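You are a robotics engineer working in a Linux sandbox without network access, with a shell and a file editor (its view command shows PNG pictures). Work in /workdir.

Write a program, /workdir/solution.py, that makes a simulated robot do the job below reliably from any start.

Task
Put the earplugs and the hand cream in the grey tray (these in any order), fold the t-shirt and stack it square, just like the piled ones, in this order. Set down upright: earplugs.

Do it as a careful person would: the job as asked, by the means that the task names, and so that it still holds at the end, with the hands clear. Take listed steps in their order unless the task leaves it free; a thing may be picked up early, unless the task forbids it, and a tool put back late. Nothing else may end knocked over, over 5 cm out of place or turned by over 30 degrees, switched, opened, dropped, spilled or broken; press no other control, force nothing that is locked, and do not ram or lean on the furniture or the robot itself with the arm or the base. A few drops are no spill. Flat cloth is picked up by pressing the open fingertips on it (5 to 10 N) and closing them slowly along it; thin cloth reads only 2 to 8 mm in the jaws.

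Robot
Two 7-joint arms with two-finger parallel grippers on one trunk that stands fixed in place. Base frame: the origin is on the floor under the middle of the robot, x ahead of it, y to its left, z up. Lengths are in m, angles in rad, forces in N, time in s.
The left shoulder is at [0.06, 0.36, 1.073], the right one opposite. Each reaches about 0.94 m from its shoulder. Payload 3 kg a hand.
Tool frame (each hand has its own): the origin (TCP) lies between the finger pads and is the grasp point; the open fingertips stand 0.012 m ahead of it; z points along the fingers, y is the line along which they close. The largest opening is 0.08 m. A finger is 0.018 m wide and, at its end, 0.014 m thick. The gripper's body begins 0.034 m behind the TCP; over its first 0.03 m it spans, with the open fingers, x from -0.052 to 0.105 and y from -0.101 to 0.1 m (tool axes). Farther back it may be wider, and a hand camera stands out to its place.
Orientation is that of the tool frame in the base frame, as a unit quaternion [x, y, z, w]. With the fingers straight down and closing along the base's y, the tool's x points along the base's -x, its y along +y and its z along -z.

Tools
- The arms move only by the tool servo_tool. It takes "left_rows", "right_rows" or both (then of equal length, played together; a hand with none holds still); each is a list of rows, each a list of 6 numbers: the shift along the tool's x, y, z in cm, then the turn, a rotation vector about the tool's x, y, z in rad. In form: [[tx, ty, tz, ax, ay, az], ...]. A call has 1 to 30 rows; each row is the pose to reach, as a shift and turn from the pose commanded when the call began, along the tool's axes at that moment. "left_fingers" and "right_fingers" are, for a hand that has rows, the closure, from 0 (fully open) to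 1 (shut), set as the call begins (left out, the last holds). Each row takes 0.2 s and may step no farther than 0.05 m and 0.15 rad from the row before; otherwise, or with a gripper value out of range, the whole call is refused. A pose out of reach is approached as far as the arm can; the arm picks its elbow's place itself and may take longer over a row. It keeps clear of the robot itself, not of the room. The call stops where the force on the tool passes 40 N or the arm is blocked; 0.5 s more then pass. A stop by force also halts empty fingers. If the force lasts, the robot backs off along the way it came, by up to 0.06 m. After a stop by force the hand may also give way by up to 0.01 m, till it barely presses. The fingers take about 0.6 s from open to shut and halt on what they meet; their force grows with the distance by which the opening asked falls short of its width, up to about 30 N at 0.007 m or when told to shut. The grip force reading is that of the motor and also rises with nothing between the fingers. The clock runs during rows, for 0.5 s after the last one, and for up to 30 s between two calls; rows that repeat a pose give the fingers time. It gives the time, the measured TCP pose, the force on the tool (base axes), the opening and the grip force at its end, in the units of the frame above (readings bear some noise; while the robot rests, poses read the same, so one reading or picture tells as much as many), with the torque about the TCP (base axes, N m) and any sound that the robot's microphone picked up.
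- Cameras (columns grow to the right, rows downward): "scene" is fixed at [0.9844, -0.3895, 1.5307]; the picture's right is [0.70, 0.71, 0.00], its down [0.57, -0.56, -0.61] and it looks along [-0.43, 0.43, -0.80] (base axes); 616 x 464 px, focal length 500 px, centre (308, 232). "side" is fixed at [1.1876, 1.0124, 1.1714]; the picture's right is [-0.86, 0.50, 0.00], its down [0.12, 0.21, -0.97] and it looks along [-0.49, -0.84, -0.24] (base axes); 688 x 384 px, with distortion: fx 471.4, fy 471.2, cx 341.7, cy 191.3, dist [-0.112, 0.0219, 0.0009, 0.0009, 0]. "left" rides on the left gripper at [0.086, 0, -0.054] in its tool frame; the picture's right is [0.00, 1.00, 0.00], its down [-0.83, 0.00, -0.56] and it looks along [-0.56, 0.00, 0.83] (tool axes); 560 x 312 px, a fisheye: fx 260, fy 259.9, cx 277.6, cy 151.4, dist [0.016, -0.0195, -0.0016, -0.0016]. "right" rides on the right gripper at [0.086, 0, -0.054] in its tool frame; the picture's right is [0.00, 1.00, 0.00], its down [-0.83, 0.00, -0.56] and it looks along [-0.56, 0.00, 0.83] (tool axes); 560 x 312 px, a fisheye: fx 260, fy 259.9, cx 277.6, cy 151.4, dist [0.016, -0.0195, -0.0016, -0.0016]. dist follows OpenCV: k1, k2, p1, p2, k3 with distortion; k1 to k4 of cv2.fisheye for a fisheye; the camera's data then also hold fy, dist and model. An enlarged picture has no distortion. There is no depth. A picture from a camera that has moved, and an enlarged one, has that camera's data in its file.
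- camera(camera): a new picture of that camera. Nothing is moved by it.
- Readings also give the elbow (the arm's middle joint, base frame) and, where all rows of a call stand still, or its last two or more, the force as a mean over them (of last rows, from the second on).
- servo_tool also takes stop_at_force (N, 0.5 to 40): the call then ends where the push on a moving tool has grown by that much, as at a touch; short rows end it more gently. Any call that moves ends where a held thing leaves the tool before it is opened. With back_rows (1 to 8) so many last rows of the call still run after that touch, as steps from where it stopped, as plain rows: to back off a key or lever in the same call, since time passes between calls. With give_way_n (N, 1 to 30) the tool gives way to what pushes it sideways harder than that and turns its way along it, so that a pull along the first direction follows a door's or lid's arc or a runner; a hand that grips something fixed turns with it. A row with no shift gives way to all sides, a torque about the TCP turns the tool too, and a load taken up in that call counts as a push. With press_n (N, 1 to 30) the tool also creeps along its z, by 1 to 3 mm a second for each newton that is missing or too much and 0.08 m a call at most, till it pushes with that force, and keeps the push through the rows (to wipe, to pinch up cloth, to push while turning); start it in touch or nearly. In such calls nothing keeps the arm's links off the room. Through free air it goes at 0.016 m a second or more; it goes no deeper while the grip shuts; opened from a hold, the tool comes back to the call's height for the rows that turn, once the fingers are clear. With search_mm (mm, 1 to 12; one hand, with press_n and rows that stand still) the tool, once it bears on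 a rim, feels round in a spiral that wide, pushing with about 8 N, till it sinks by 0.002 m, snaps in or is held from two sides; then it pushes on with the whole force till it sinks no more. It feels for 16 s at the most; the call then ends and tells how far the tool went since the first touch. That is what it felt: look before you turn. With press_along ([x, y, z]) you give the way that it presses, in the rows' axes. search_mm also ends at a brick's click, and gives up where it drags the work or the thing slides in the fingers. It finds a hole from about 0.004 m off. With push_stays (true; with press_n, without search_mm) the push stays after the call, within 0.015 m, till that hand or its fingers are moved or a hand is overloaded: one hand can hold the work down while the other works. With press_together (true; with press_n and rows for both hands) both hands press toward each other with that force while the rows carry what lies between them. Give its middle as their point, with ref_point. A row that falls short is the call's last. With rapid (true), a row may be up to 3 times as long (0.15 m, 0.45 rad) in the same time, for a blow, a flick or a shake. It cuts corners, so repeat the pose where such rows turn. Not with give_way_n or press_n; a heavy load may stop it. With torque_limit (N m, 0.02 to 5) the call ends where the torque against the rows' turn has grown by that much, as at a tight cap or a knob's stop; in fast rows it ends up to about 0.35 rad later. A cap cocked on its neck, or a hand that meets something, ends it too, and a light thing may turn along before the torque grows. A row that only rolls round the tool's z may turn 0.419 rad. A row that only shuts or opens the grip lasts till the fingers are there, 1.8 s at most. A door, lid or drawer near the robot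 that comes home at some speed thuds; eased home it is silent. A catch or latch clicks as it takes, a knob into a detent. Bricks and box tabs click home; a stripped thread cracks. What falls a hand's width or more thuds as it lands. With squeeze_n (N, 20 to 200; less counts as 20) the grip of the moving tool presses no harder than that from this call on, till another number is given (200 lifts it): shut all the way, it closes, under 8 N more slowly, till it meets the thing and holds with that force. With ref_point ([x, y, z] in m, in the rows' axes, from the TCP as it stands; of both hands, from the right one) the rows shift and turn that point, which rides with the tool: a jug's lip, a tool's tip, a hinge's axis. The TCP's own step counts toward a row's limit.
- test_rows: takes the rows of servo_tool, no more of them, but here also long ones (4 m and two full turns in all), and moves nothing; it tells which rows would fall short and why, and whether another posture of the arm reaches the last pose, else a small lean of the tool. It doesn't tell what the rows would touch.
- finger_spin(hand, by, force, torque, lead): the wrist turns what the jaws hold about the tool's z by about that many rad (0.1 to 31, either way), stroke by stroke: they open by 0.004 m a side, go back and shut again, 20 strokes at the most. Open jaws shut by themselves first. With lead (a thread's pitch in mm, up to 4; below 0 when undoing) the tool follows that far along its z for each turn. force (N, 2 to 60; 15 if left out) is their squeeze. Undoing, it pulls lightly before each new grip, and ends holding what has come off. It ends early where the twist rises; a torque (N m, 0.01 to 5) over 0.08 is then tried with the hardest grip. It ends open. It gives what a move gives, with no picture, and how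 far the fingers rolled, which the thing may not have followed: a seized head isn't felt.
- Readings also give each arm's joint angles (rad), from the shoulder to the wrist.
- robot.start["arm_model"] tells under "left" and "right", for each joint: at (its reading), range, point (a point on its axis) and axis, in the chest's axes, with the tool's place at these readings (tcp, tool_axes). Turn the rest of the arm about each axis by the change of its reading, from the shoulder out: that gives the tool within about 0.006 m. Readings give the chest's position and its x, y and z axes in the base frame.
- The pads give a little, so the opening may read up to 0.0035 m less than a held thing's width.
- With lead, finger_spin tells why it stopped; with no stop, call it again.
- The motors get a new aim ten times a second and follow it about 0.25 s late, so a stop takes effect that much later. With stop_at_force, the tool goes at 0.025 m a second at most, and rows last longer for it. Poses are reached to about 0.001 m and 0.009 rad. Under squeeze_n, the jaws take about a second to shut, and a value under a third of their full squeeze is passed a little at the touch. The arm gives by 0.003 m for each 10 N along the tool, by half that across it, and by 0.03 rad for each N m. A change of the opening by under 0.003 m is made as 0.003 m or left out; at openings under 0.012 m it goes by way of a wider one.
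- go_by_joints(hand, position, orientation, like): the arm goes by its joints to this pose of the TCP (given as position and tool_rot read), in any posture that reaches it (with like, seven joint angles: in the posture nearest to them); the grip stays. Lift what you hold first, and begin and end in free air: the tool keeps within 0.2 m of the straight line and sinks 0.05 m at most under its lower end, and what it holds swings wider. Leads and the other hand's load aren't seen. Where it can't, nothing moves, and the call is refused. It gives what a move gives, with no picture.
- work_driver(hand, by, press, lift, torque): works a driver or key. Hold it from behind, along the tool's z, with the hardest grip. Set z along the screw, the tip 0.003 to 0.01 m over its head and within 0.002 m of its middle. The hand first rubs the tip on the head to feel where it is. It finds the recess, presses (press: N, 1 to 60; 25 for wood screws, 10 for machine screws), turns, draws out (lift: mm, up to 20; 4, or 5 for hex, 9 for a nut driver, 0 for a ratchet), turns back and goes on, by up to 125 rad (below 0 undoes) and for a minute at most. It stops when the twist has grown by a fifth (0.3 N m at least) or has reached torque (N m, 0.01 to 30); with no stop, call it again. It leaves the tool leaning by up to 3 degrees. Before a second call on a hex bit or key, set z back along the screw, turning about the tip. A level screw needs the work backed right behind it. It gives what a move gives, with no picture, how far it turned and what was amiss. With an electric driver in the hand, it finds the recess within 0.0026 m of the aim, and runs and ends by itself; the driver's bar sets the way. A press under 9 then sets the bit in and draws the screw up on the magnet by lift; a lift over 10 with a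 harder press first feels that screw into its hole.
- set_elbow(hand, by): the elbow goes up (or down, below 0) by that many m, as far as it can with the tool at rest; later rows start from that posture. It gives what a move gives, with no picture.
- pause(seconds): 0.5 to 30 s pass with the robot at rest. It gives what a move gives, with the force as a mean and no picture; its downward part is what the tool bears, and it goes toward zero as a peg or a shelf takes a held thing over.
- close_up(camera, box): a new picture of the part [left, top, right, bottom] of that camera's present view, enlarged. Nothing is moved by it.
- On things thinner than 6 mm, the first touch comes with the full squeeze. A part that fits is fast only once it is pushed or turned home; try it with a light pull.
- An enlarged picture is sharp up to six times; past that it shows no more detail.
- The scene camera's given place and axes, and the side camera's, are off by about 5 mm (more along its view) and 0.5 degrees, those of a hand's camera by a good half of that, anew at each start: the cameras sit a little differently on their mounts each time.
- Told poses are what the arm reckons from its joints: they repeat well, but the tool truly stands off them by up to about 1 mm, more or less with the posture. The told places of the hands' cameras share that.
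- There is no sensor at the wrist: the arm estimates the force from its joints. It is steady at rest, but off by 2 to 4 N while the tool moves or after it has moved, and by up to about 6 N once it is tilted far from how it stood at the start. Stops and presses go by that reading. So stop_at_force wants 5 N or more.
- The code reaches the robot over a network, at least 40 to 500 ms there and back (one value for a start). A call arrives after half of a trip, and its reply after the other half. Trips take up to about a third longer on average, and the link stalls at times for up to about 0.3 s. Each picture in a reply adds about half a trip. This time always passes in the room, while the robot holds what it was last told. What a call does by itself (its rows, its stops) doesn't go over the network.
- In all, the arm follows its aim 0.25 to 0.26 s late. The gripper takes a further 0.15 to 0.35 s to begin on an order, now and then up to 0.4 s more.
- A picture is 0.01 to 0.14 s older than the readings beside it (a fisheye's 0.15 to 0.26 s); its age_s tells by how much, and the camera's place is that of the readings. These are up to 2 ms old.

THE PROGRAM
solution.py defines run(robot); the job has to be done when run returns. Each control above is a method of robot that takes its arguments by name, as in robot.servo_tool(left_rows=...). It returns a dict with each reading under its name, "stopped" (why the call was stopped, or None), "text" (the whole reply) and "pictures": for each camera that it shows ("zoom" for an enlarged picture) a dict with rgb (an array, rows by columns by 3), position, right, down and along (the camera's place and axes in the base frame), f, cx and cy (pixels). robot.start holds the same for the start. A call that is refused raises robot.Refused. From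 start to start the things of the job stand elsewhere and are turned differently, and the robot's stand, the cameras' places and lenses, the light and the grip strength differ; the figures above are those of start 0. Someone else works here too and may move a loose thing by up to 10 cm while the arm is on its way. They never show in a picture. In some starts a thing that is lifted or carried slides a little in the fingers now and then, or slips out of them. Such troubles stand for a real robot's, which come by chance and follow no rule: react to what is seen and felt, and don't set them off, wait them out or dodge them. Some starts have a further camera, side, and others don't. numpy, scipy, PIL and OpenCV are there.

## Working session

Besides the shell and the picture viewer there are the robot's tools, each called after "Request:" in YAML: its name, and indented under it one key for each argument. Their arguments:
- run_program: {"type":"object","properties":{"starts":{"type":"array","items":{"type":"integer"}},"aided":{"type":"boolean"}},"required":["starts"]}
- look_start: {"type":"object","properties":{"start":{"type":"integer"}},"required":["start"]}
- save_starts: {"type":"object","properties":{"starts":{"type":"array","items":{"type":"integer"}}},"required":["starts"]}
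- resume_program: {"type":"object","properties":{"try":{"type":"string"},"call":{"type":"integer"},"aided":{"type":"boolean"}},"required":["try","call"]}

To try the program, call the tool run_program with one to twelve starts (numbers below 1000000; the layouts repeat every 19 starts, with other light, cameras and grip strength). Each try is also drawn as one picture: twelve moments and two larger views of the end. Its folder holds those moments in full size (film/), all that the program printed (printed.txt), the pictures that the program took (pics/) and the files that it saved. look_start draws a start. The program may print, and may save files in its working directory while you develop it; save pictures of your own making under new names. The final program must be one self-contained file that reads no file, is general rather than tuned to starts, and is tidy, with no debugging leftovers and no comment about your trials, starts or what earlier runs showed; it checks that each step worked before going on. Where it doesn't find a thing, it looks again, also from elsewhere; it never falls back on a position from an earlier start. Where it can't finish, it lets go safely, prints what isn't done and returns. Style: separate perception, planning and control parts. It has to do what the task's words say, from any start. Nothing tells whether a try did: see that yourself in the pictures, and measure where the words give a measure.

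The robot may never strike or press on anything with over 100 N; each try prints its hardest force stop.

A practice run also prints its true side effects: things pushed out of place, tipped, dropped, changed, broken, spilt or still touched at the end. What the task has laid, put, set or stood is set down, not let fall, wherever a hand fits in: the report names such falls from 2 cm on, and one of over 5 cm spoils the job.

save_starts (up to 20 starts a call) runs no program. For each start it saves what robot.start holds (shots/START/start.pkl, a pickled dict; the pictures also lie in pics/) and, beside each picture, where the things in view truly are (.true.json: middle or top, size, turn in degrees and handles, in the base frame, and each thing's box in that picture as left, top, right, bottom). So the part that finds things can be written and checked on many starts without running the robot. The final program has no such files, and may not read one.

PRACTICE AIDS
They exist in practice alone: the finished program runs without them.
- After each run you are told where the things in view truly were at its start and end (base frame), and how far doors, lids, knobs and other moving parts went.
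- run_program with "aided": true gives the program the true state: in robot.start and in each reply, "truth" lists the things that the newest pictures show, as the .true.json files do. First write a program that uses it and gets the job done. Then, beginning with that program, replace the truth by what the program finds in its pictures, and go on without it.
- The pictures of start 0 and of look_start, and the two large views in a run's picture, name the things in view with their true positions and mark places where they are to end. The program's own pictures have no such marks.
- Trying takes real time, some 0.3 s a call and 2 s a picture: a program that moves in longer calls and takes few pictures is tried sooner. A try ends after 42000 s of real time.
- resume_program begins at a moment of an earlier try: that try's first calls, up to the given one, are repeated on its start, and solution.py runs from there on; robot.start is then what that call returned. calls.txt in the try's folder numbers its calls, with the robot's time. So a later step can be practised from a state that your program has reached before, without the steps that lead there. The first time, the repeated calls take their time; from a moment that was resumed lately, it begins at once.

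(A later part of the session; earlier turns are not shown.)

```bash
cd /workdir; ls; ls dev runs; cat dev/lib0.py
```

```text
dev
pics
runs
shots
solution.py
start0
v
dev:
caps.py
dry.py
dry2.py
e1.py
e10.py
e11.py
e12.py
e13.py
e14.py
e15.py
e16.py
e17.py
e2.py
e3.py
e4.py
e5.py
e6.py
e7.py
e8.py
e9.py
geo.py
lib0.py
m.py
mm.py
mock.py
o.py
p.sh
search.py

runs:
002_start3
003_start3
004_start3
005_start3
006_start3
007_start3
008_start3
009_start3
010_start3
010_start4
011_start3
011_start6
011_start9
012_start3
013_start3
014_start3
015_start3
016_start0
016_start1
016_start10
016_start11
016_start2
016_start3
016_start4
016_start5
016_start6
016_start7
016_start8
016_start9
017_start12
017_start13
017_start14
017_start15
017_start16
017_start17
017_start18
018_start0
018_start1
018_start3
018_start4
018_start5
018_start6
019_start3
020_start3
021_start3
022_start10
022_start14
022_start18
022_start3
022_start6
022_start9
import numpy as np, cv2, time
from scipy.spatial.transform import Rotation as Rot, Slerp
TABLE=0.74
SH={'left':np.array([0.06,0.36,1.073]),'right':np.array([0.06,-0.36,1.073])}
DOWN=np.array([[-1.,0,0],[0,1,0],[0,0,-1]])
def rz(a): return Rot.from_euler('z',a).as_matrix()
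def ori(yaw=0.,tilt=0.,toward=None):
    """yaw deg of the hand about the vertical; fingers lean by tilt deg toward azimuth `toward` (default: yaw)"""
    t=np.radians(yaw if toward is None else toward)
    ax=np.array([np.sin(t),-np.cos(t),0])
    return Rot.from_rotvec(ax*np.radians(tilt)).as_matrix()@rz(np.radians(yaw))@DOWN
def LOG(*a):
    with open('log.txt','a') as f: print(*a,file=f)
class Bot:
    def __init__(s,robot):
        s.r=robot; s.last=robot.start; s.cmd={}; s.n=0; s.tag=''
        for h in SH: s.sync(h)
    def meas(s,h): return np.array(s.last[h+'_position'],float),Rot.from_quat(s.last[h+'_tool_rot']).as_matrix()
    def sync(s,h): s.cmd[h]=s.meas(h)
    def log(s,tag,rep):
        s.n+=1; f=lambda v,n=3:','.join(f'{x:.{n}f}' for x in v)
        o=f"[{s.n}] {tag} t={rep.get('time_s')} w={time.time()%100000:.0f}"
        for h in SH:
            if h+'_position' in rep: o+=f" | {h[0]} {f(rep[h+'_position'])} F{f(rep[h+'_ft_force'],0)} o{rep[h+'_opening']*1000:.1f} g{rep[h+'_grip_force']:.0f}"
        if rep.get('stopped'): o+=' STOP '+str(rep['stopped'])[:90]
        for t in rep.get('truth') or []:
            if 'neck' in t and not(tag.startswith(('cam','zoom')) and s.tag.startswith(('cam','zoom'))): o+=f"\n      T hem {f(t['own_corners'][0])} {f(t['own_corners'][1])} cuff {f(t['own_corners'][2])} {f(t['own_corners'][3])} neck {f(t['neck'])} top {t['top_z']} open {t['lies_open']}"
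        s.tag=tag; LOG(o)
    def path(s,h,way,step=0.04,turn=0.12):
        p,R=s.cmd[h]; out=[]
        for q,Q in way:
            q=p if q is None else np.array(q,float); Q=R if Q is None else Q
            rv=Rot.from_matrix(R.T@Q).as_rotvec()
            n=max(1,int(np.ceil(max(np.linalg.norm(q-p)/step,np.linalg.norm(rv)/turn))))
            out+=[(p+(q-p)*k/n,R@Rot.from_rotvec(rv*k/n).as_matrix()) for k in range(1,n+1)]
            p,R=q,Q
        return out
    def play(s,tracks,fingers=None,tag='move',**kw):
        n=max(len(t) for t in tracks.values())
        tracks={h:t+[t[-1]]*(n-len(t)) for h,t in tracks.items()}
        for i in range(0,n,30):
            a=dict(kw)
            for h,t in tracks.items():
                p,R=s.cmd[h]
                a[h+'_rows']=[[float(v) for v in np.r_[100*R.T@(q-p),Rot.from_matrix(R.T@Q).as_rotvec()]] for q,Q in t[i:i+30]]
                if fingers and h in fingers: a[h+'_fingers']=float(fingers[h])
            rep=s.r.servo_tool(**a); s.last=rep; s.log(tag,rep)
            for h,t in tracks.items():
                s.cmd[h]=t[i:i+30][-1]
                p,R=s.meas(h); e=np.linalg.norm(p-s.cmd[h][0]); ea=Rot.from_matrix(R.T@s.cmd[h][1]).magnitude()
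                if rep['stopped'] or 'press_n' in kw or e>0.012 or ea>0.06:
                    if 'press_n' not in kw and not rep['stopped']: LOG(f'   {h} off by {e:.4f} {ea:.3f}', rep[h+'_joint angles'],rep['text'].split('chest axes')[-1].split('\n',1)[-1][:300])
                    if e>0.03 and not rep['stopped']: raise RuntimeError('fell short')
                    s.sync(h)
            if rep['stopped']: break
        return rep
    def go(s,h,*way,f=None,step=0.04,turn=0.12,**kw):
        return s.play({h:s.path(h,way,step,turn)},None if f is None else {h:f},**kw)
    def go2(s,*way,step=0.04,turn=0.12,fingers=None,**kw):
        cur=dict(s.cmd); tr={h:[] for h in SH}
        for w in way:
            n=1; seg={}
            for h,(q,Q) in zip(('left','right'),w):
                p,R=cur[h]; q=p if q is None else np.array(q,float); Q=R if Q is None else Q
                rv=Rot.from_matrix(R.T@Q).as_rotvec(); seg[h]=(p,R,q,rv); cur[h]=(q,Q)
                n=max(n,int(np.ceil(max(np.linalg.norm(q-p)/step,np.linalg.norm(rv)/turn))))
            for h,(p,R,q,rv) in seg.items():
                tr[h]+=[(p+(q-p)*k/n,R@Rot.from_rotvec(rv*k/n).as_matrix()) for k in range(1,n+1)]
        return s.play(tr,fingers,**kw)
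    def grip(s,h,f,n=3,**kw): return s.play({h:[s.cmd[h]]*n},{h:f},tag=f'grip{f}',**kw)
    def cam(s,c):
        rep=s.r.camera(camera=c); s.log('cam '+c,rep); return rep['pictures'][c]
    def zoom(s,c,box):
        rep=s.r.close_up(camera=c,box=[int(v) for v in box]); s.log('zoom '+c,rep); return rep['pictures']['zoom']
def thing(rep,name):
    return [t for t in rep['truth'] if t['name']==name and 'centre' in t][0]
def radial(h,p):
    d=np.array(p[:2])-SH[h][:2]; return np.degrees(np.arctan2(d[1],d[0]))
def pinch(b,h,p,R,opening=0.05,press=7,z0=0.80,tip=0.012):
    f=1-opening/0.08
    b.go(h,((p[0],p[1],z0),R),f=f)
    b.go(h,((p[0],p[1],TABLE),None),stop_at_force=6,step=0.01)
    R=b.cmd[h][1]
    along=[float(v) for v in R.T@np.array([0,0,-1.])]
    r=b.grip(h,f,n=3,press_n=press,press_along=along)
    r=b.grip(h,1,n=6,press_n=press,press_along=along,squeeze_n=200)
    return r
def project(c,P):
    P=np.asarray(P,float); d=P-c['position']
    x=d@c['right']; y=d@c['down']; z=d@c['along']
    fy=c.get('fy',c['f']); m=c.get('model')
    if m=='fisheye':
        r=np.hypot(x,y)+1e-12; t=np.arctan2(r,z); k=c['dist']
        td=t*(1+k[0]*t**2+k[1]*t**4+k[2]*t**6+k[3]*t**8); u,v=x/r*td,y/r*td
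    else: u,v=x/z,y/z
    return np.stack([c['cx']+c['f']*u,c['cy']+fy*v],-1)
def zoomat(b,cam,pic,P,half):
    u,v=project(pic,P); h,w=pic['rgb'].shape[:2]
    u=np.clip(u,half,w-half); v=np.clip(v,half,h-half)
    return b.zoom(cam,[u-half,v-half,u+half,v+half])
def tcp_h(R):
    t=np.arccos(np.clip(-R[2,2],-1,1)); return 0.012*np.cos(t)+0.009*np.sin(t)
def pinch2(b,spec,press=7,above=0.05,thick=0.004):
    """spec: hand -> (xy, R, opening); xy is where the fingertips meet the table"""
    tr={}; fi={}
    for h,(p,R,o) in spec.items():
        P=np.array([p[0],p[1],TABLE+thick+tcp_h(R)]); P[:2]-=0.012*R[:2,2]
        tr[h]=b.path(h,[(P+[0,0,above],R)],0.048,0.14); fi[h]=1-o/0.08; spec[h]=(P,R,o)
    n=max(len(t) for t in tr.values())
    for h,(P,R,o) in spec.items():
        tr[h]=tr[h]+[tr[h][-1]]*(n-len(tr[h]))+[(P+[0,0,above*k],R) for k in (0.4,0.1,0)]
    b.play(tr,fi,tag='approach')
    b.play({h:[b.cmd[h]]*3 for h in spec},None,tag='press',press_n=press)
    return b.play({h:[b.cmd[h]]*3 for h in spec},{h:1 for h in spec},tag='close',press_n=press)
def seg2(b,keys):
    """keys: list of (rows, (pl,Rl),(pr,Rr))"""
    cur=dict(b.cmd); tr={h:[] for h in SH}
    for n,*w in keys:
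        for h,(q,Q) in zip(('left','right'),w):
            p,R=cur[h]; q=p if q is None else np.array(q,float); Q=R if Q is None else Q
            rv=Rot.from_matrix(R.T@Q).as_rotvec(); cur[h]=(q,Q)
            tr[h]+=[(p+(q-p)*k/n,R@Rot.from_rotvec(rv*k/n).as_matrix()) for k in range(1,n+1)]
    return tr
def wrist_dist(h,p,tilt):
    d=np.array(p,float)-SH[h]; r=np.hypot(d[0],d[1]); t=np.radians(tilt)
    return np.hypot(r-0.2104*np.sin(t)-0.088*np.cos(t), d[2]+0.2104*np.cos(t)-0.088*np.sin(t))
def need_tilt(h,p,lo=0,lim=0.69):
    ts=np.arange(lo,100,1.); w=wrist_dist(h,p,ts); ok=np.nonzero(w<=lim)[0]
    if w.min()>0.716: print('   UNREACHABLE',h,np.round(p,3),round(w.min(),3))
    return ts[ok[0]] if len(ok) else ts[np.argmin(np.abs(w-w.min()-0.002)+(ts>ts[np.argmin(w)]))]
def auto(h,p,yaw=None,lo=0,lim=0.69):
    a=radial(h,p); return ori(a if yaw is None else yaw,need_tilt(h,p,lo,lim),a)
def ease(n,kind):
    s=np.arange(1,n+1)/n
    return {'l':s,'s':0.5-0.5*np.cos(np.pi*s),'i':1-np.cos(np.pi*s/2),'o':np.sin(np.pi*s/2)}[kind]
def keys2(b,keys):
    """keys: (rows, kind, {hand:(p,R)})"""
    hs=list(keys[0][2]); cur=dict(b.cmd); tr={h:[] for h in hs}
    for n,kind,w in keys:
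        for h in hs:
            q,Q=w[h]; p,R=cur[h]; q=p if q is None else np.array(q,float); Q=R if Q is None else Q
            rv=Rot.from_matrix(R.T@Q).as_rotvec(); cur[h]=(q,Q)
            tr[h]+=[(p+(q-p)*s,R@Rot.from_rotvec(rv*s).as_matrix()) for s in ease(n,kind)]
    return tr
def fly(b,keys,fingers=None,**kw):
    tr=keys2(b,keys); fast=False
    for h,t in tr.items():
        t=[b.cmd[h]]+t
        for (p,R),(q,Q) in zip(t,t[1:]):
            fast|=np.linalg.norm(q-p)>0.0495 or Rot.from_matrix(R.T@Q).magnitude()>0.148
    if fast: kw['rapid']=True
    return b.play(tr,fingers,**kw)
def bar(x,z,w,c,lo=0,yl=None,yr=None):
    l,r=(x,c+w,z),(x,c-w,z)
    return {'left':(l,auto('left',l,yl,lo)),'right':(r,auto('right',r,yr,lo))}
def truth(b,cam='scene'):
    rep=b.r.camera(camera=cam); b.log('cam '+cam,rep); return thing(rep,'work t-shirt')
def release(b,hands,opening=0.03,up=0.07):
    return fly(b,[(3,'l',{h:(None,None) for h in hands}),(2,'l',{h:(b.cmd[h][0]+[0,0,up],None) for h in hands})],{h:1-opening/0.08 for h in hands},tag='release')
def tryno():
    import os
    return int(os.path.basename(os.getcwd())[:3])
def startno():
    import os
    return int(os.getcwd().split('start')[-1]) if 'start' in os.getcwd() else int(os.environ.get('ST',3))
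RES=0.002; X1=1.25; Y1=0.65
GX,GY=np.meshgrid(np.arange(X1,0.45,-RES),np.arange(Y1,-1.0,-RES),indexing='ij')
def topview(c,z):
    P=np.stack([GX,GY,GX*0+z],-1); uv=project(c,P).astype(np.float32); h,w=c['rgb'].shape[:2]
    ok=(uv[...,0]>1)&(uv[...,0]<w-2)&(uv[...,1]>1)&(uv[...,1]<h-2)&((P-c['position'])@c['along']>0.05)
    return cv2.remap(np.ascontiguousarray(c['rgb']),uv[...,0],uv[...,1],cv2.INTER_LINEAR).astype(np.float32),ok
def bluemask(c,z):
    im,ok=topview(c,z); t=ok&(GX>0.56)&(GX<1.1); v=im[t]; v=v[v.sum(1)>np.percentile(v.sum(1),60)]; w=np.median(v,0)
    n=(im+3)/w; m=((n[...,2]>1.45*n[...,0])&ok&(GX>0.535)).astype(np.uint8)
    return cv2.morphologyEx(m,cv2.MORPH_OPEN,np.ones((3,3),np.uint8))
def outlines(m):
    cs=cv2.findContours(m,cv2.RETR_EXTERNAL,cv2.CHAIN_APPROX_NONE)[0]
    return [np.c_[X1-c[:,0,1]*RES,Y1-c[:,0,0]*RES] for c in sorted(cs,key=cv2.contourArea,reverse=True) if cv2.contourArea(c)*RES**2>0.01]
def rect(P,az0):
    (cx,cy),(w,h),a=cv2.minAreaRect(P.astype(np.float32)); a=(a-az0+45)%90-45+az0
    u=np.array([np.cos(np.radians(a)),np.sin(np.radians(a))]); v=np.array([-u[1],u[0]])
    return np.array([cx,cy]),a,np.ptp(P@u),np.ptp(P@v)
def unit(a): return np.array([np.cos(np.radians(a)),np.sin(np.radians(a))])
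def pinchn(b,spec,press=7,above=0.04,thick=0.004,floor=TABLE):
    tr={}; fi={}; sp={}
    for h,(p,R,o) in spec.items():
        P=np.array([p[0],p[1],floor+thick+tcp_h(R)]); P[:2]-=0.012*R[:2,2]
        tr[h]=b.path(h,[(P+[0,0,above],R)],0.048,0.14); fi[h]=1-o/0.08; sp[h]=(P,R,o)
    n=max(len(t) for t in tr.values())
    for h,(P,R,o) in sp.items():
        tr[h]=tr[h]+[tr[h][-1]]*(n-len(tr[h]))+[(P+[0,0,k],R) for k in (0.016,0.005,0)]
    b.play(tr,fi,tag='approach')
    still=lambda n:{h:[b.cmd[h]]*n for h in spec}
    r=b.play(still(3),None,tag='press',press_n=press)
    if min(r[h+'_ft_force'][2] for h in spec)<3.5: b.play(still(3),None,tag='press',press_n=press)
    r=b.play(still(1),{h:1 for h in spec},tag='close',press_n=press)
    weak=[h for h in spec if r[h+'_grip_force']<14]
    if weak and startno()%2: r=b.play({h:[b.cmd[h]] for h in weak},{h:1 for h in weak},tag='reclose')
    return r
def jars(b):
    b.go2((((0.58,0.12,1.1),ori(0)),((0.62,-0.64,1.2),ori(0))),step=0.048,fingers={'left':0,'right':0})
    pile=[rect(P,0) for P in outlines(bluemask(b.cam('right'),0.775))]; pile=min(pile,key=lambda r:r[0][1]); LOG('pile',pile)
    s=b.r.camera(camera='left'); sy=thing(s,'work t-shirt')['centre'][1]
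    tr=thing(s,'grey tray'); c=np.array(tr['centre']); a=(tr['yaw']+180)%180-90; ax=np.r_[unit(a),0]
    for name,off,yaw,zg,w in(('hand cream',0.03,a+90 if a<0 else a-90,0.762,0.052),('earplugs',-0.042,a,0.778,0.045)):
        p=np.array(thing(s,name)['centre']); R=ori(yaw)
        b.go('left',((p[0],p[1],0.88),R),f=0,step=0.048)
        for k in range(3):
            try: q=np.array(thing(b.r.camera(camera='left'),name)['centre'])
            except IndexError: q=np.array(thing(b.r.camera(camera='scene'),name)['centre'])
            moved=np.linalg.norm(q-p)>0.004; p=q
            if moved: LOG('moved',name,q); b.go('left',((p[0],p[1],0.88),R))
            else: break
        b.go('left',((p[0],p[1],zg+0.035),R)); b.go('left',((p[0],p[1],zg),R),stop_at_force=8,step=0.01)
        b.grip('left',1-(w-0.005)/0.08,n=1)
        q=c+ax*off
        b.go('left',((p[0],p[1],0.85),R),((q[0],q[1],0.85),R),((q[0],q[1],zg+0.012),R))
        b.go('left',((q[0],q[1],zg),R),stop_at_force=5,step=0.005)
        b.grip('left',1-(w+0.01)/0.08,n=1)
        b.go('left',((q[0],q[1],0.88),R))
    return pile,sy,c[1]-0.05*np.cos(np.radians(a))-0.085*abs(np.sin(np.radians(a)))
def tilted(h,p,yaw,lo=0,lim=0.70): return (p,auto(h,p,yaw,lo,lim))
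def bar2(x,z,w,c,lo=0): return bar(x,z,w,c,lo,-90,90)
def still(hs=SH): return {h:(None,None) for h in hs}
def letgo(b,hs,opening=0.04,up=(0,0,0.08)):
    fly(b,[(1,'l',still(hs))],{h:1-opening/0.08 for h in hs},tag='open')
    fly(b,[(2,'l',{h:(b.cmd[h][0]+up,None) for h in hs})],tag='up')
def seepile(b,p,ymax=-0.1,az=0):
    fly(b,[(10,'s',{'right':(p,ori(0))})],{'right':0})
    m=bluemask(b.cam('right'),0.778); P=[rect(P,az) for P in outlines(m)]; p=min(P,key=lambda r:r[0][1]); LOG('pile',np.round(p[0],3),np.round(p[1:],3)); return p
def pressdrag(b,h,track,N=8,z=0.791,f=0):
    """track: list of (xy,yaw)"""
    p,a=track[0]; b.go(h,((*p,z+0.05),ori(a)),step=0.048,turn=0.145,f=f); b.go(h,((*p,z+0.012),None),((*p,z+0.003),None),step=0.03)
    b.play({h:[b.cmd[h]]*3},press_n=N,tag='press'); z=b.cmd[h][0][2]
    b.go(h,*[((*p,z),ori(a)) for p,a in track[1:]],step=0.025,press_n=N,tag='drag')
    b.go(h,(b.cmd[h][0]+[0,0,0.08],None),step=0.045)
def jars2(b):
    b.go2((((0.58,0.12,1.1),ori(0)),((0.62,-0.64,1.2),ori(0))),step=0.048,fingers={'left':0,'right':0})
    pile=[rect(P,0) for P in outlines(bluemask(b.cam('right'),0.778))]; pile=min(pile,key=lambda r:r[0][1]); LOG('pile',pile)
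    s=b.r.camera(camera='left'); sy=thing(s,'work t-shirt')['centre'][1]
    tr=[t for t in s['truth'] if t['name']=='grey tray'][0]; c=np.array(tr.get('centre',tr.get('top')))[:2]; a=(tr['yaw']+180)%180-90; n=unit(a+90)
    D=(0.42-c[1])/n[1]; R=ori(a+90,15)
    b.go('left',((*(c-n*0.085),0.86),R),((*(c-n*0.085),0.76),R),f=0.1,step=0.045)
    b.go('left',((*(c+n*(D-0.061)),0.76),R),step=0.02,tag='tray'); b.go('left',((*(c+n*(D-0.08)),0.86),R),f=0)
    b.go('left',((0.62,0.3,1.05),ori(0)),step=0.048)
    tr=[t for t in b.r.camera(camera='left')['truth'] if t['name']=='grey tray'][0]; LOG('tray',c,a,'->',tr)
    c=np.r_[np.array(tr.get('centre',tr.get('top')))[:2],0]; a=(tr['yaw']+180)%180-90; ax=np.r_[unit(a),0]
    for name,off,yaw,zg,w in(('hand cream',0.03,a+90 if a<0 else a-90,0.762,0.052),('earplugs',-0.042,a,0.778,0.045)):
        p=np.array(thing(s,name)['centre']); R=ori(yaw)
        b.go('left',((p[0],p[1],0.88),R),f=0,step=0.048)
        for k in range(3):
            try: q=np.array(thing(b.r.camera(camera='left'),name)['centre'])
            except IndexError: q=np.array(thing(b.r.camera(camera='scene'),name)['centre'])
            moved=np.linalg.norm(q-p)>0.004; p=q
            if moved: LOG('moved',name,q); b.go('left',((p[0],p[1],0.88),R))
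            else: break
        b.go('left',((p[0],p[1],zg+0.035),R)); b.go('left',((p[0],p[1],zg),R),stop_at_force=8,step=0.01)
        b.grip('left',1-(w-0.005)/0.08,n=1)
        q=c+ax*off; R=auto('left',(q[0],q[1],zg),yaw,lim=0.705)
        b.go('left',((p[0],p[1],0.85),None),((q[0],q[1],0.85),R),((q[0],q[1],zg+0.012),R))
        b.go('left',((q[0],q[1],zg),R),stop_at_force=5,step=0.005)
        b.grip('left',1-(w+0.01)/0.08,n=1)
        b.go('left',((q[0],q[1],0.88),R))
    return pile,sy
```

```bash
cd /workdir; cat dev/e17.py; cat dev/dry.py; cat dev/mock.py
```

```text
def pair(c,az,w,z,lo=0):
    l=(*(np.array(c)+unit(az)*w),z); r=(*(np.array(c)-unit(az)*w),z)
    return {'left':tilted('left',l,az-180,lo),'right':tilted('right',r,az,lo)}
def look(b,c,x=0.56,z=1.1):
    fly(b,[(9,'s',{'left':((x,c+0.17,z),ori(0,0)),'right':((x,c-0.17,z),ori(0,0))})],{'left':0,'right':0})
    return b.cam('right'),truth(b,'left')
def run(robot):
    b=Bot(robot); V=[3,0,4,1,6,5].index(startno())
    pile,sy=jars2(b); d=sy+0.291
    # cuffs
    b.play({'left':b.path('left',[((0.55,0.1+d,0.95),ori(-32,12))],0.048)},{'left':0.5})
    pinchn(b,{'right':((0.672,-0.328+d),ori(-12,0),0.04)},thick=0.008,above=0.06)
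    b.go('right',((0.68,-0.38+d,0.85),ori(-12,30,toward=80)),step=0.048)
    pinchn(b,{'left':((0.622,-0.232+d),ori(-32,12),0.04)})
    c=-0.06
    b.go2((((0.62,-0.10+d,1.0),ori(-35,30)),((0.66,-0.40+d,1.0),ori(10,30))),
          (((0.62,c+0.22,1.25),ori(-25,45)),((0.62,c-0.30,1.25),ori(0,45))),
          (((0.56,c+0.35,1.40),ori(-15,55)),((0.56,c-0.35,1.40),ori(-5,55))),step=0.048)
    w=0.35
    fly(b,[(3,'l',bar(0.49,1.33,w,c,45)),(5,'l',bar(0.49,1.10,w,c,30)),(8,'l',bar(0.84,0.98,w,c,30)),(3,'l',bar(0.89,1.07,w,c,40)),(6,'l',bar(0.87,0.80,0.30,c,22))])
    letgo(b,SH,0.06)
    _,t=look(b,c)
    # hem
    K=sorted([np.array(k[:2]) for k in t['own_corners'][:2]],key=lambda k:-k[1]); u=(K[0]-K[1])/np.linalg.norm(K[0]-K[1]); n=np.array([u[1],-u[0]]); a=np.degrees(np.arctan2(n[1],n[0]))
    L=K[0]-u*0.02+n*0.032; R=K[1]+u*0.02+n*0.032
    pinchn(b,{'left':(L,ori(a-90,0),0.04),'right':(R,ori(a+90,0),0.04)})
    w=np.linalg.norm(L-R)/2+0.003; c=-0.02
    B=lambda x,z,lo=0:bar2(x,z,w,c,lo)
    fly(b,[(7,'i',B(0.62,1.1,10)),(7,'o',B(0.58,1.46,40))])
    b.cam('scene')
    zt=(1.20,1.24,1.28)[V%3]
    fly(b,[(3,'s',B(0.48,1.42,35)),(6,'s',B(0.48,1.05,10)),(10,'s',B(0.86,zt,40))])
    b.cam('scene')
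    fly(b,[(10,'s',B(0.86,0.80,15))])
    letgo(b,SH,0.05)
    _,t=look(b,c)
    # shoulders
    N=np.array(t['neck'][:2]); w=(0.20,0.17)[V%2]; back=0.03+0.02+(w-0.19)*0.3; N[0]=max(N[0],0.525)
    pinchn(b,{'left':(N+[back,w],ori(-90,0),0.04),'right':(N+[back,-w],ori(90,0),0.04)})
    w+=0.003; c=0.04
    fly(b,[(7,'i',B(0.62,1.1,10)),(7,'o',B(0.58,1.44,40))])
    b.cam('scene')
    fly(b,[(3,'s',B(0.48,1.40,35)),(5,'s',B(0.48,1.08,10)),(9,'s',B(0.87,1.17,40)),(4,'s',B(0.885,1.03,35))])
    b.cam('scene'); b.cam('left')
    fly(b,[(7,'s',B(0.70,0.90,0))])
    b.cam('right'); t=truth(b,'left'); xh=np.mean([k[0] for k in t['own_corners'][:2]]); xs=max(xh+0.03+(w-0.135)*0.3-0.015,0.56)
    fly(b,[(5,'s',B(xs,0.79,0)),(2,'l',B(xs,0.768,0))])
    b.cam('scene')
    letgo(b,SH,0.045)
    pic,t=look(b,c)
    m=bluemask(pic,0.752); yL=c+0.135; xf=GX[(m>0)&(abs(GY-yL)<0.01)].max(); LOG('fold edge',xf,'hem',xh)
    # pile
    pc,pa,pl,pw=pile; g=pc-unit(pa)*0.09; goal=np.array([0.80,-0.73])
    fly(b,[(8,'s',{'right':((0.62,-0.5,1.0),ori(0))})])
    if np.linalg.norm(goal-pc)>0.05: pressdrag(b,'right',[(g,pa),(g+goal-pc,pa)],10); pc,pa,pl,pw=seepile(b,(0.62,-0.66,1.2))
    u,v=unit(pa),unit(pa+90); piv=pc+u*0.165+v*0.135; g=pc-u*0.135-v*0.105
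    pressdrag(b,'right',[(piv+rz(np.radians(k))[:2,:2]@(g-piv),pa+39+k) for k in np.linspace(0,-90-pa,16)],8,f=0.75)
    pc,pa,pl,pw=seepile(b,(0.60,-0.45,1.2),az=-90)
    goal=np.array([0.66,-0.40]); g=pc-[0.03,0]
    pressdrag(b,'right',[(g,0),(g+goal-pc,0)],10)
    pc,pa,pl,pw=seepile(b,(0.52,-0.42,1.2),az=-90)
    # side
    N=np.array([xf-0.022,yL]); S=np.array([xh+0.022,yL])
    fly(b,[(8,'i',{'left':((0.68,0.25,1.0),ori(-100,5,-20)),'right':((0.55,-0.15,1.1),ori(0,5,30))}),(7,'o',{'left':((*N,0.86),ori(-179,18,-20)),'right':((0.56,0.0,0.95),ori(0,15,40))})],{'left':0.5,'right':0.5})
    pinchn(b,{'left':(N,ori(-180,need_tilt('left',[*N,0.757],10,0.70),-20),0.04),'right':(S,ori(0,18,50),0.04)},thick=0.01)
    w=np.linalg.norm(N-S)/2+0.002; u=unit(pa); n=unit(pa+90); az=pa+180
    mid=pc-u*(pl/2-0.022-w); P=lambda s,z,lo=0:pair(mid+n*(s-pw/2),az,w,0.779+z,lo)
    fly(b,[(9,'i',pair((0.70,0.06),30,w,1.05,20)),(9,'o',pair((0.62,-0.15),85,w,1.38,35)),(7,'s',P(0.0,0.56,30))])
    b.cam('scene'); b.cam('left')
    zr=(0.25,0.27,0.23)[V//2]
    fly(b,[(12,'s',P(0.265,zr,20))]); b.cam('scene')
    fly(b,[(12,'s',P(0.005,0.04,0))]); b.cam('scene')
    letgo(b,SH,0.04,(-0.02,0,0.08))
    fly(b,[(9,'s',{'left':((0.5,0.2,1.1),ori(0,0)),'right':((0.52,pc[1],1.15),ori(0,0))})],{'left':0,'right':0})
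    b.cam('scene'); b.cam('right'); LOG(b.r.camera(camera='right')['truth'])
import sys,json,glob,os; sys.path.insert(0,'/workdir/dev')
import mock,numpy as np,geo
os.chdir('/tmp'); open('log.txt','w')
for st in map(int,sys.argv[1:]):
    tr=[]; os.environ['ST']=str(st)
    for f in glob.glob(f'/workdir/shots/{st}/pics/*.true.json'): tr+=json.load(open(f))['things']
    for t in tr:
        if 'neck' in t: c=-0.05; t['own_corners']=[[0.58,c+0.23,0.74],[0.58,c-0.23,0.74]]+t['own_corners'][2:]; t['neck']=[0.58,c,0.74]
    m=mock.Mock(st,truth=tr); m.start['truth']=tr
    m.pics=dict(m.pics,right=geo.load(sorted(glob.glob(f'/workdir/runs/01[67]_start{st}/pics/*_right.png'))[1][:-4]))
    src=open('/workdir/solution.py').read()
    for a,b in eval(os.environ.get('SUB','[]')): assert a in src,a; src=src.replace(a,b)
    G={}; exec(src,G)
    try: G['run'](m)
    except Exception as e:
        import traceback; print(traceback.format_exc()[-400:])
    print(st,'t',round(m.t,1))
"""Kinematic dry run: follows rows with a numeric IK, flags reach, row limits and low gripper bodies."""
import numpy as np, pickle, sys, runpy
from caps import spheres,gap
from scipy.spatial.transform import Rotation as Rot
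class Refused(Exception): pass
class Kin:
    def __init__(s,m):
        s.at=np.array(m['at']); s.pt=np.array(m['point'])+[0,0,1.073]; s.ax=np.array(m['axis']); s.ax/=np.linalg.norm(s.ax,axis=1)[:,None]
        s.tcp=np.array(m['tcp'])+[0,0,1.073]; s.R=np.array(m['tool_axes']).T; s.rng=np.array(m['range'])
    def fk(s,q):
        R=np.eye(3); t=np.zeros(3); P=[]; A=[]
        for i in range(7):
            P.append(R@s.pt[i]+t); A.append(R@s.ax[i])
            Q=Rot.from_rotvec(s.ax[i]*(q[i]-s.at[i])).as_matrix()
            t=R@(s.pt[i]-Q@s.pt[i])+t; R=R@Q
        p=R@s.tcp+t; P=np.array(P); A=np.array(A)
        return p,R@s.R,np.vstack([np.cross(A,p-P).T,A.T]),P
    def ik(s,q,p,R):
        q=q.copy()
        for it in range(60):
            a,B,J,_=s.fk(q); e=np.r_[p-a,0.3*Rot.from_matrix(R@B.T).as_rotvec()]; J=J*np.r_[1,1,1,.3,.3,.3][:,None]
            if np.abs(e).max()<2e-4 and it>5: break
            if it<5:
                nv=np.linalg.svd(J)[2][-1]; mid=s.rng.mean(1); g=(q-mid)/(s.rng[:,1]-s.rng[:,0])**2*np.r_[3,1,8,1,1,1,1]; q=q-nv*np.clip(nv@g,-0.02,0.02)
            for _ in range(3):
                dq=J.T@np.linalg.solve(J@J.T+1e-4*np.eye(6),e)
                bad=((q+dq<s.rng[:,0])|(q+dq>s.rng[:,1]))&(np.abs(J).sum(0)>0)
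                if not bad.any(): break
                J=J*~bad
            q=np.clip(q+dq*min(1,0.3/max(np.abs(dq).max(),1e-9)),s.rng[:,0],s.rng[:,1])
        a,B,_,_=s.fk(q)
        return q,np.linalg.norm(p-a),Rot.from_matrix(R@B.T).magnitude()
BODY=np.array([[x,y,z] for x,ys in((-0.03,(-.1,.1)),(0.03,(-.1,.1)),(-0.052,(-.02,.02)),(0.105,(-.02,.02))) for y in ys for z in(-0.034,-0.064)])
class Mock:
    Refused=Refused
    def __init__(s,start=3,poses=None,truth=None,verbose=True):
        s.start=pickle.load(open(f'/workdir/shots/{start}/start.pkl','rb')); s.truth=truth; s.t=0; s.n=0; s.verbose=verbose
        s.k={h:Kin(s.start['arm_model'][h]) for h in('left','right')}; s.q={h:s.k[h].at.copy() for h in s.k}
        s.pose={h:s.k[h].fk(s.q[h])[:2] for h in s.k}; s.open={h:0.08 for h in s.k}
        for h,(p,R) in (poses or {}).items():
            p0,R0=s.pose[h]; rv=Rot.from_matrix(R0.T@R).as_rotvec()
            for k in np.linspace(0,1,20): s.q[h]=s.k[h].ik(s.q[h],p0+(np.array(p)-p0)*k,R0@Rot.from_rotvec(rv*k).as_matrix())[0]
            s.pose[h]=(np.array(p,float),R)
        s.start=dict(s.start,**{k:v for k,v in s.reply().items() if k!='pictures'}); s.pics=s.start['pictures']
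    def reply(s):
        r={'stopped':None,'text':'time_s','time_s':round(s.t,1),'pictures':{},'truth':s.truth}
        for h,(p,R) in s.pose.items():
            r.update({h+'_position':list(np.round(p,4)),h+'_tool_rot':list(Rot.from_matrix(R).as_quat()),h+'_ft_force':[0,0,0],h+'_opening':s.open[h],h+'_grip_force':30,h+'_joint angles':list(np.round(s.q[h],3))})
        return r
    def servo_tool(s,**a):
        s.n+=1; k=3 if a.get('rapid') else 1; n=max(len(a.get(h+'_rows',[])) for h in s.k); base=dict(s.pose); warn={}; best=9
        assert 1<=n<=30
        for i in range(n):
            for h in s.k:
                if h+'_rows' not in a: continue
                r=np.array(a[h+'_rows'][i]); p0,R0=base[h]; p=p0+R0@r[:3]/100; R=R0@Rot.from_rotvec(r[3:]).as_matrix()
                d=np.linalg.norm(p-s.pose[h][0]); an=Rot.from_matrix(s.pose[h][1].T@R).magnitude()
                if d>0.05*k or an>0.15*k: raise Refused(f'call {s.n} {h} row {i+1} step {d:.3f} {an:.3f}')
                q,e,ea=s.k[h].ik(s.q[h],p,R)
                if e>0.002 or ea>0.01: warn[h+' short']=f'row {i+1} {np.round(p,3)} by {e:.3f} {ea:.3f} q={np.round(q,2)}'
                elif np.abs(q-s.q[h]).max()>0.42: warn[h+' fast']=f'row {i+1} dq={np.round(q-s.q[h],2)}'
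                elif np.minimum(q-s.k[h].rng[:,0],s.k[h].rng[:,1]-q).min()<0.05: warn[h+' limit']=f'row {i+1} q={np.round(q,2)}'
                B=p+BODY@R.T; B=B[B[:,0]>0.54]
                if len(B) and B[:,2].min()<0.755: warn[h+' low']=f'row {i+1} {np.round(B[B[:,2].argmin()],3)}'
                s.q[h]=q; s.pose[h]=(p,R)
            g=gap(*[spheres(s.k[h],s.q[h]) for h in s.k])
            if g[0]<min(0.04,best): best=g[0]; warn['close']=f'row {i+1} {g[0]:.3f} {g[1:]}'
        for h in s.k:
            if h+'_fingers' in a: s.open[h]=max(0.08*(1-a[h+'_fingers']),0.0035)
        s.t+=0.2*n+0.7
        for w,v in warn.items(): print(f'MOCK call {s.n}: {w}: {v}')
        return s.reply()
    def camera(s,camera): return dict(s.reply(),pictures={camera:s.pics[camera]})
    def close_up(s,camera,box): return dict(s.reply(),pictures={'zoom':s.pics[camera]})
    def pause(s,seconds): s.t+=seconds; return s.reply()
```

View /workdir/start0/pics/000_scene.png

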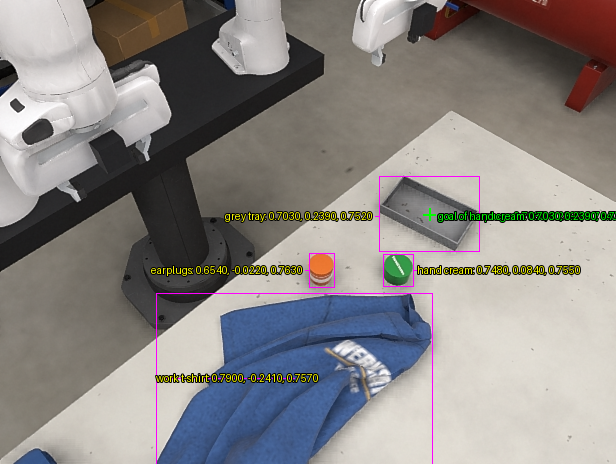

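```bash
cd /workdir; cat dev/mm.py dev/o.py dev/geo.py dev/p.sh; ls runs/021_start3 runs/021_start3/pics; cat shots/3/pics/000_scene.true.json | head -c 3000
```

```text
#!/usr/bin/env python3
# mm.py run starts(comma) glob [a:b] : one row per start
import sys,glob,cv2,numpy as np,os
W=int(os.environ.get('W',300)); rows=[]; C=int(os.environ.get('C',99))
for s in sys.argv[2].split(','):
    fs=[f for f in sorted(glob.glob(f'/workdir/runs/{sys.argv[1]}_start{s}/{sys.argv[3] if "/" in sys.argv[3] else "pics/*"+sys.argv[3]+"*"}.png')) if '/000_' not in f]
    if len(sys.argv)>4: fs=eval(f'fs[{sys.argv[4]}]') if ':' in sys.argv[4] else [fs[int(k)] for k in sys.argv[4].split(',') if int(k)<len(fs)]
    ims=[]
    for f in fs:
        i=cv2.imread(f); i=cv2.resize(i,(W,int(i.shape[0]*W/i.shape[1])),interpolation=cv2.INTER_AREA if i.shape[1]>W else cv2.INTER_CUBIC)
        for col,t in(((0,0,0),3),((0,255,255),1)): cv2.putText(i,s+':'+os.path.basename(f)[:-4],(4,14),0,0.5,col,t)
        ims.append(i)
    rows+=[ims[k:k+C] for k in range(0,len(ims),C)]
n=max(map(len,rows)); out=[]
for r in rows:
    h=max(i.shape[0] for i in r); row=np.zeros((h,W*n,3),np.uint8)
    for j,i in enumerate(r): row[:i.shape[0],j*W:(j+1)*W]=i
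    out.append(row)
cv2.imwrite('/workdir/v/m.png',np.vstack(out)); print(np.vstack(out).shape)
#!/usr/bin/env python3
# o.py run pic[,z] ... : top-down views
import sys,os; sys.path.insert(0,'/workdir/dev')
from geo import *
xr=eval(os.environ.get('X','0.45,1.1')); yr=eval(os.environ.get('Y','-0.9,0.25')); res=float(os.environ.get('R',0.001))
ims=[ortho(pic(sys.argv[1],a.split(',')[0]),z=float((a+',0.742').split(',')[1]),xr=xr,yr=yr,res=res) for a in sys.argv[2:]]
cv2.imwrite('/workdir/v/o.png',np.hstack(ims) if os.environ.get('H') else np.vstack(ims))
import numpy as np, cv2, json, pickle
def load(path):
    c=json.load(open(path+'.json')); c={k:(np.array(v) if isinstance(v,list) else v) for k,v in c.items()}
    c['rgb']=cv2.imread(path+'.png')[:,:,::-1].copy(); return c
def project(c,P):
    P=np.asarray(P,float); d=P-c['position']
    x=d@c['right']; y=d@c['down']; z=d@c['along']
    fy=c.get('fy',c['f']); m=c.get('model')
    if m=='fisheye':
        r=np.hypot(x,y)+1e-12; t=np.arctan2(r,z); k=c['dist']
        td=t*(1+k[0]*t**2+k[1]*t**4+k[2]*t**6+k[3]*t**8)
        u,v=x/r*td,y/r*td; u=np.where(t<1.25,u,1e3)
    else:
        u,v=x/z,y/z
        if m=='radial':
            k1,k2,p1,p2,k3=c['dist']; r2=u*u+v*v; s=1+k1*r2+k2*r2**2+k3*r2**3
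            u,v=u*s+2*p1*u*v+p2*(r2+2*u*u), v*s+p1*(r2+2*v*v)+2*p2*u*v
            u=np.where(r2<1.5,u,1e3)
        u=np.where(z>0,u,1e3)
    return np.stack([c['cx']+c['f']*u,c['cy']+fy*v],-1)
def rays(c,uv):
    uv=np.asarray(uv,float); u=(uv[...,0]-c['cx'])/c['f']; v=(uv[...,1]-c['cy'])/c.get('fy',c['f']); m=c.get('model')
    if m=='fisheye':
        td=np.hypot(u,v)+1e-12; t=td.copy(); k=c['dist']
        for _ in range(20): t=td/(1+k[0]*t**2+k[1]*t**4+k[2]*t**6+k[3]*t**8)
        x,y,z=u/td*np.sin(t),v/td*np.sin(t),np.cos(t)
    else:
        x,y=u.copy(),v.copy()
        if m=='radial':
            k1,k2,p1,p2,k3=c['dist']
            for _ in range(20):
                r2=x*x+y*y; s=1+k1*r2+k2*r2**2+k3*r2**3
                x,y=(u-2*p1*x*y-p2*(r2+2*x*x))/s,(v-p1*(r2+2*y*y)-2*p2*x*y)/s
        z=np.ones_like(x)
    d=x[...,None]*c['right']+y[...,None]*c['down']+z[...,None]*c['along']
    return d/np.linalg.norm(d,axis=-1,keepdims=True)
def onplane(c,uv,z):
    d=rays(c,uv); return c['position']+d*((z-c['position'][2])/d[...,2])[...,None]
def ortho(c,z=0.74,xr=(0.4,1.3),yr=(-1.1,0.7),res=0.001,grid=True):
    # as the robot sees it: x up, y left
    xs=np.arange(xr[1],xr[0],-res); ys=np.arange(yr[1],yr[0],-res)
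    X,Y=np.meshgrid(xs,ys,indexing='ij'); uv=project(c,np.stack([X,Y,X*0+z],-1)).astype(np.float32)
    im=cv2.remap(c['rgb'][:,:,::-1].copy(),uv[...,0],uv[...,1],cv2.INTER_CUBIC)
    if grid: drawgrid(im,xr,yr,res)
    return im
def drawgrid(im,xr,yr,res):
    for x in np.arange(np.ceil(xr[0]*10)/10,xr[1],0.1):
        r=int(round((xr[1]-x)/res)); im[r:r+1,::4]=(0,0,255); cv2.putText(im,f'{x:.1f}',(2,r-2),0,0.45,(0,0,255),1)
    for y in np.arange(np.ceil(yr[0]*10)/10,yr[1],0.1):
        r=int(round((yr[1]-y)/res)); im[::4,r:r+1]=(0,0,255); cv2.putText(im,f'{y:.1f}',(r+2,12),0,0.45,(0,0,255),1)
import glob
def pic(run,n): return load(glob.glob(f'/workdir/runs/{run}_*/pics/{n}*.png')[0][:-4])
def tri(obs):
    A=np.zeros((3,3)); b=np.zeros(3)
    for c,uv in obs:
        d=rays(c,uv); M=np.eye(3)-np.outer(d,d); A+=M; b+=M@c['position']
    return np.linalg.solve(A,b)
#!/bin/bash
d=$(ls -d /workdir/runs/$1_*); cat $(find $d -name log.txt) | cut -c1-${2:-200}; tail -3 $d/printed.txt
runs/021_start3:
calls.txt
film
film.png
log.txt
pics
printed.txt
solution.py

runs/021_start3/pics:
099_right.json
099_right.png
107_scene.json
107_scene.png
109_scene.json
109_scene.png
111_scene.json
111_scene.png
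114_scene.json
114_scene.png
115_right.json
115_right.png
{"time_s": 0.0, "things": [{"name": "earplugs", "centre": [0.603, -0.047, 0.763], "size": [0.045, 0.045, 0.047], "yaw": -114.0, "tilt": 0, "foot_top_z": [0.74, 0.787], "box": [317, 237, 340, 268]}, {"name": "grey tray", "top": [0.799, 0.187, 0.744], "size": [0.088, 0.158], "yaw": -117.0}, {"name": "hand cream", "centre": [0.71, 0.01, 0.755], "size": [0.052, 0.052, 0.03], "yaw": 18.0, "tilt": 0, "foot_top_z": [0.74, 0.77], "box": [281, 284, 309, 316]}, {"name": "work t-shirt", "centre": [0.79, -0.291, 0.757], "corners": [[0.93, -0.49, 0.742], [0.865, -0.019, 0.749], [0.688, -0.095, 0.741], [0.742, -0.522, 0.749]], "top_z": 0.814, "own_corners": [[0.758, -0.438, 0.742], [0.78, -0.432, 0.741], [0.596, -0.231, 0.741], [0.687, -0.324, 0.746]], "lies_open": 0.32, "neck": [0.854, -0.038, 0.746], "box": [106, 144, 289, 328]}, {"name": "grey tray", "centre": [0.799, 0.187, 0.752], "size": [0.1, 0.17, 0.025], "yaw": -117.0, "tilt": 0, "foot_top_z": [0.74, 0.765], "box": [244, 371, 355, 444]}]}
```

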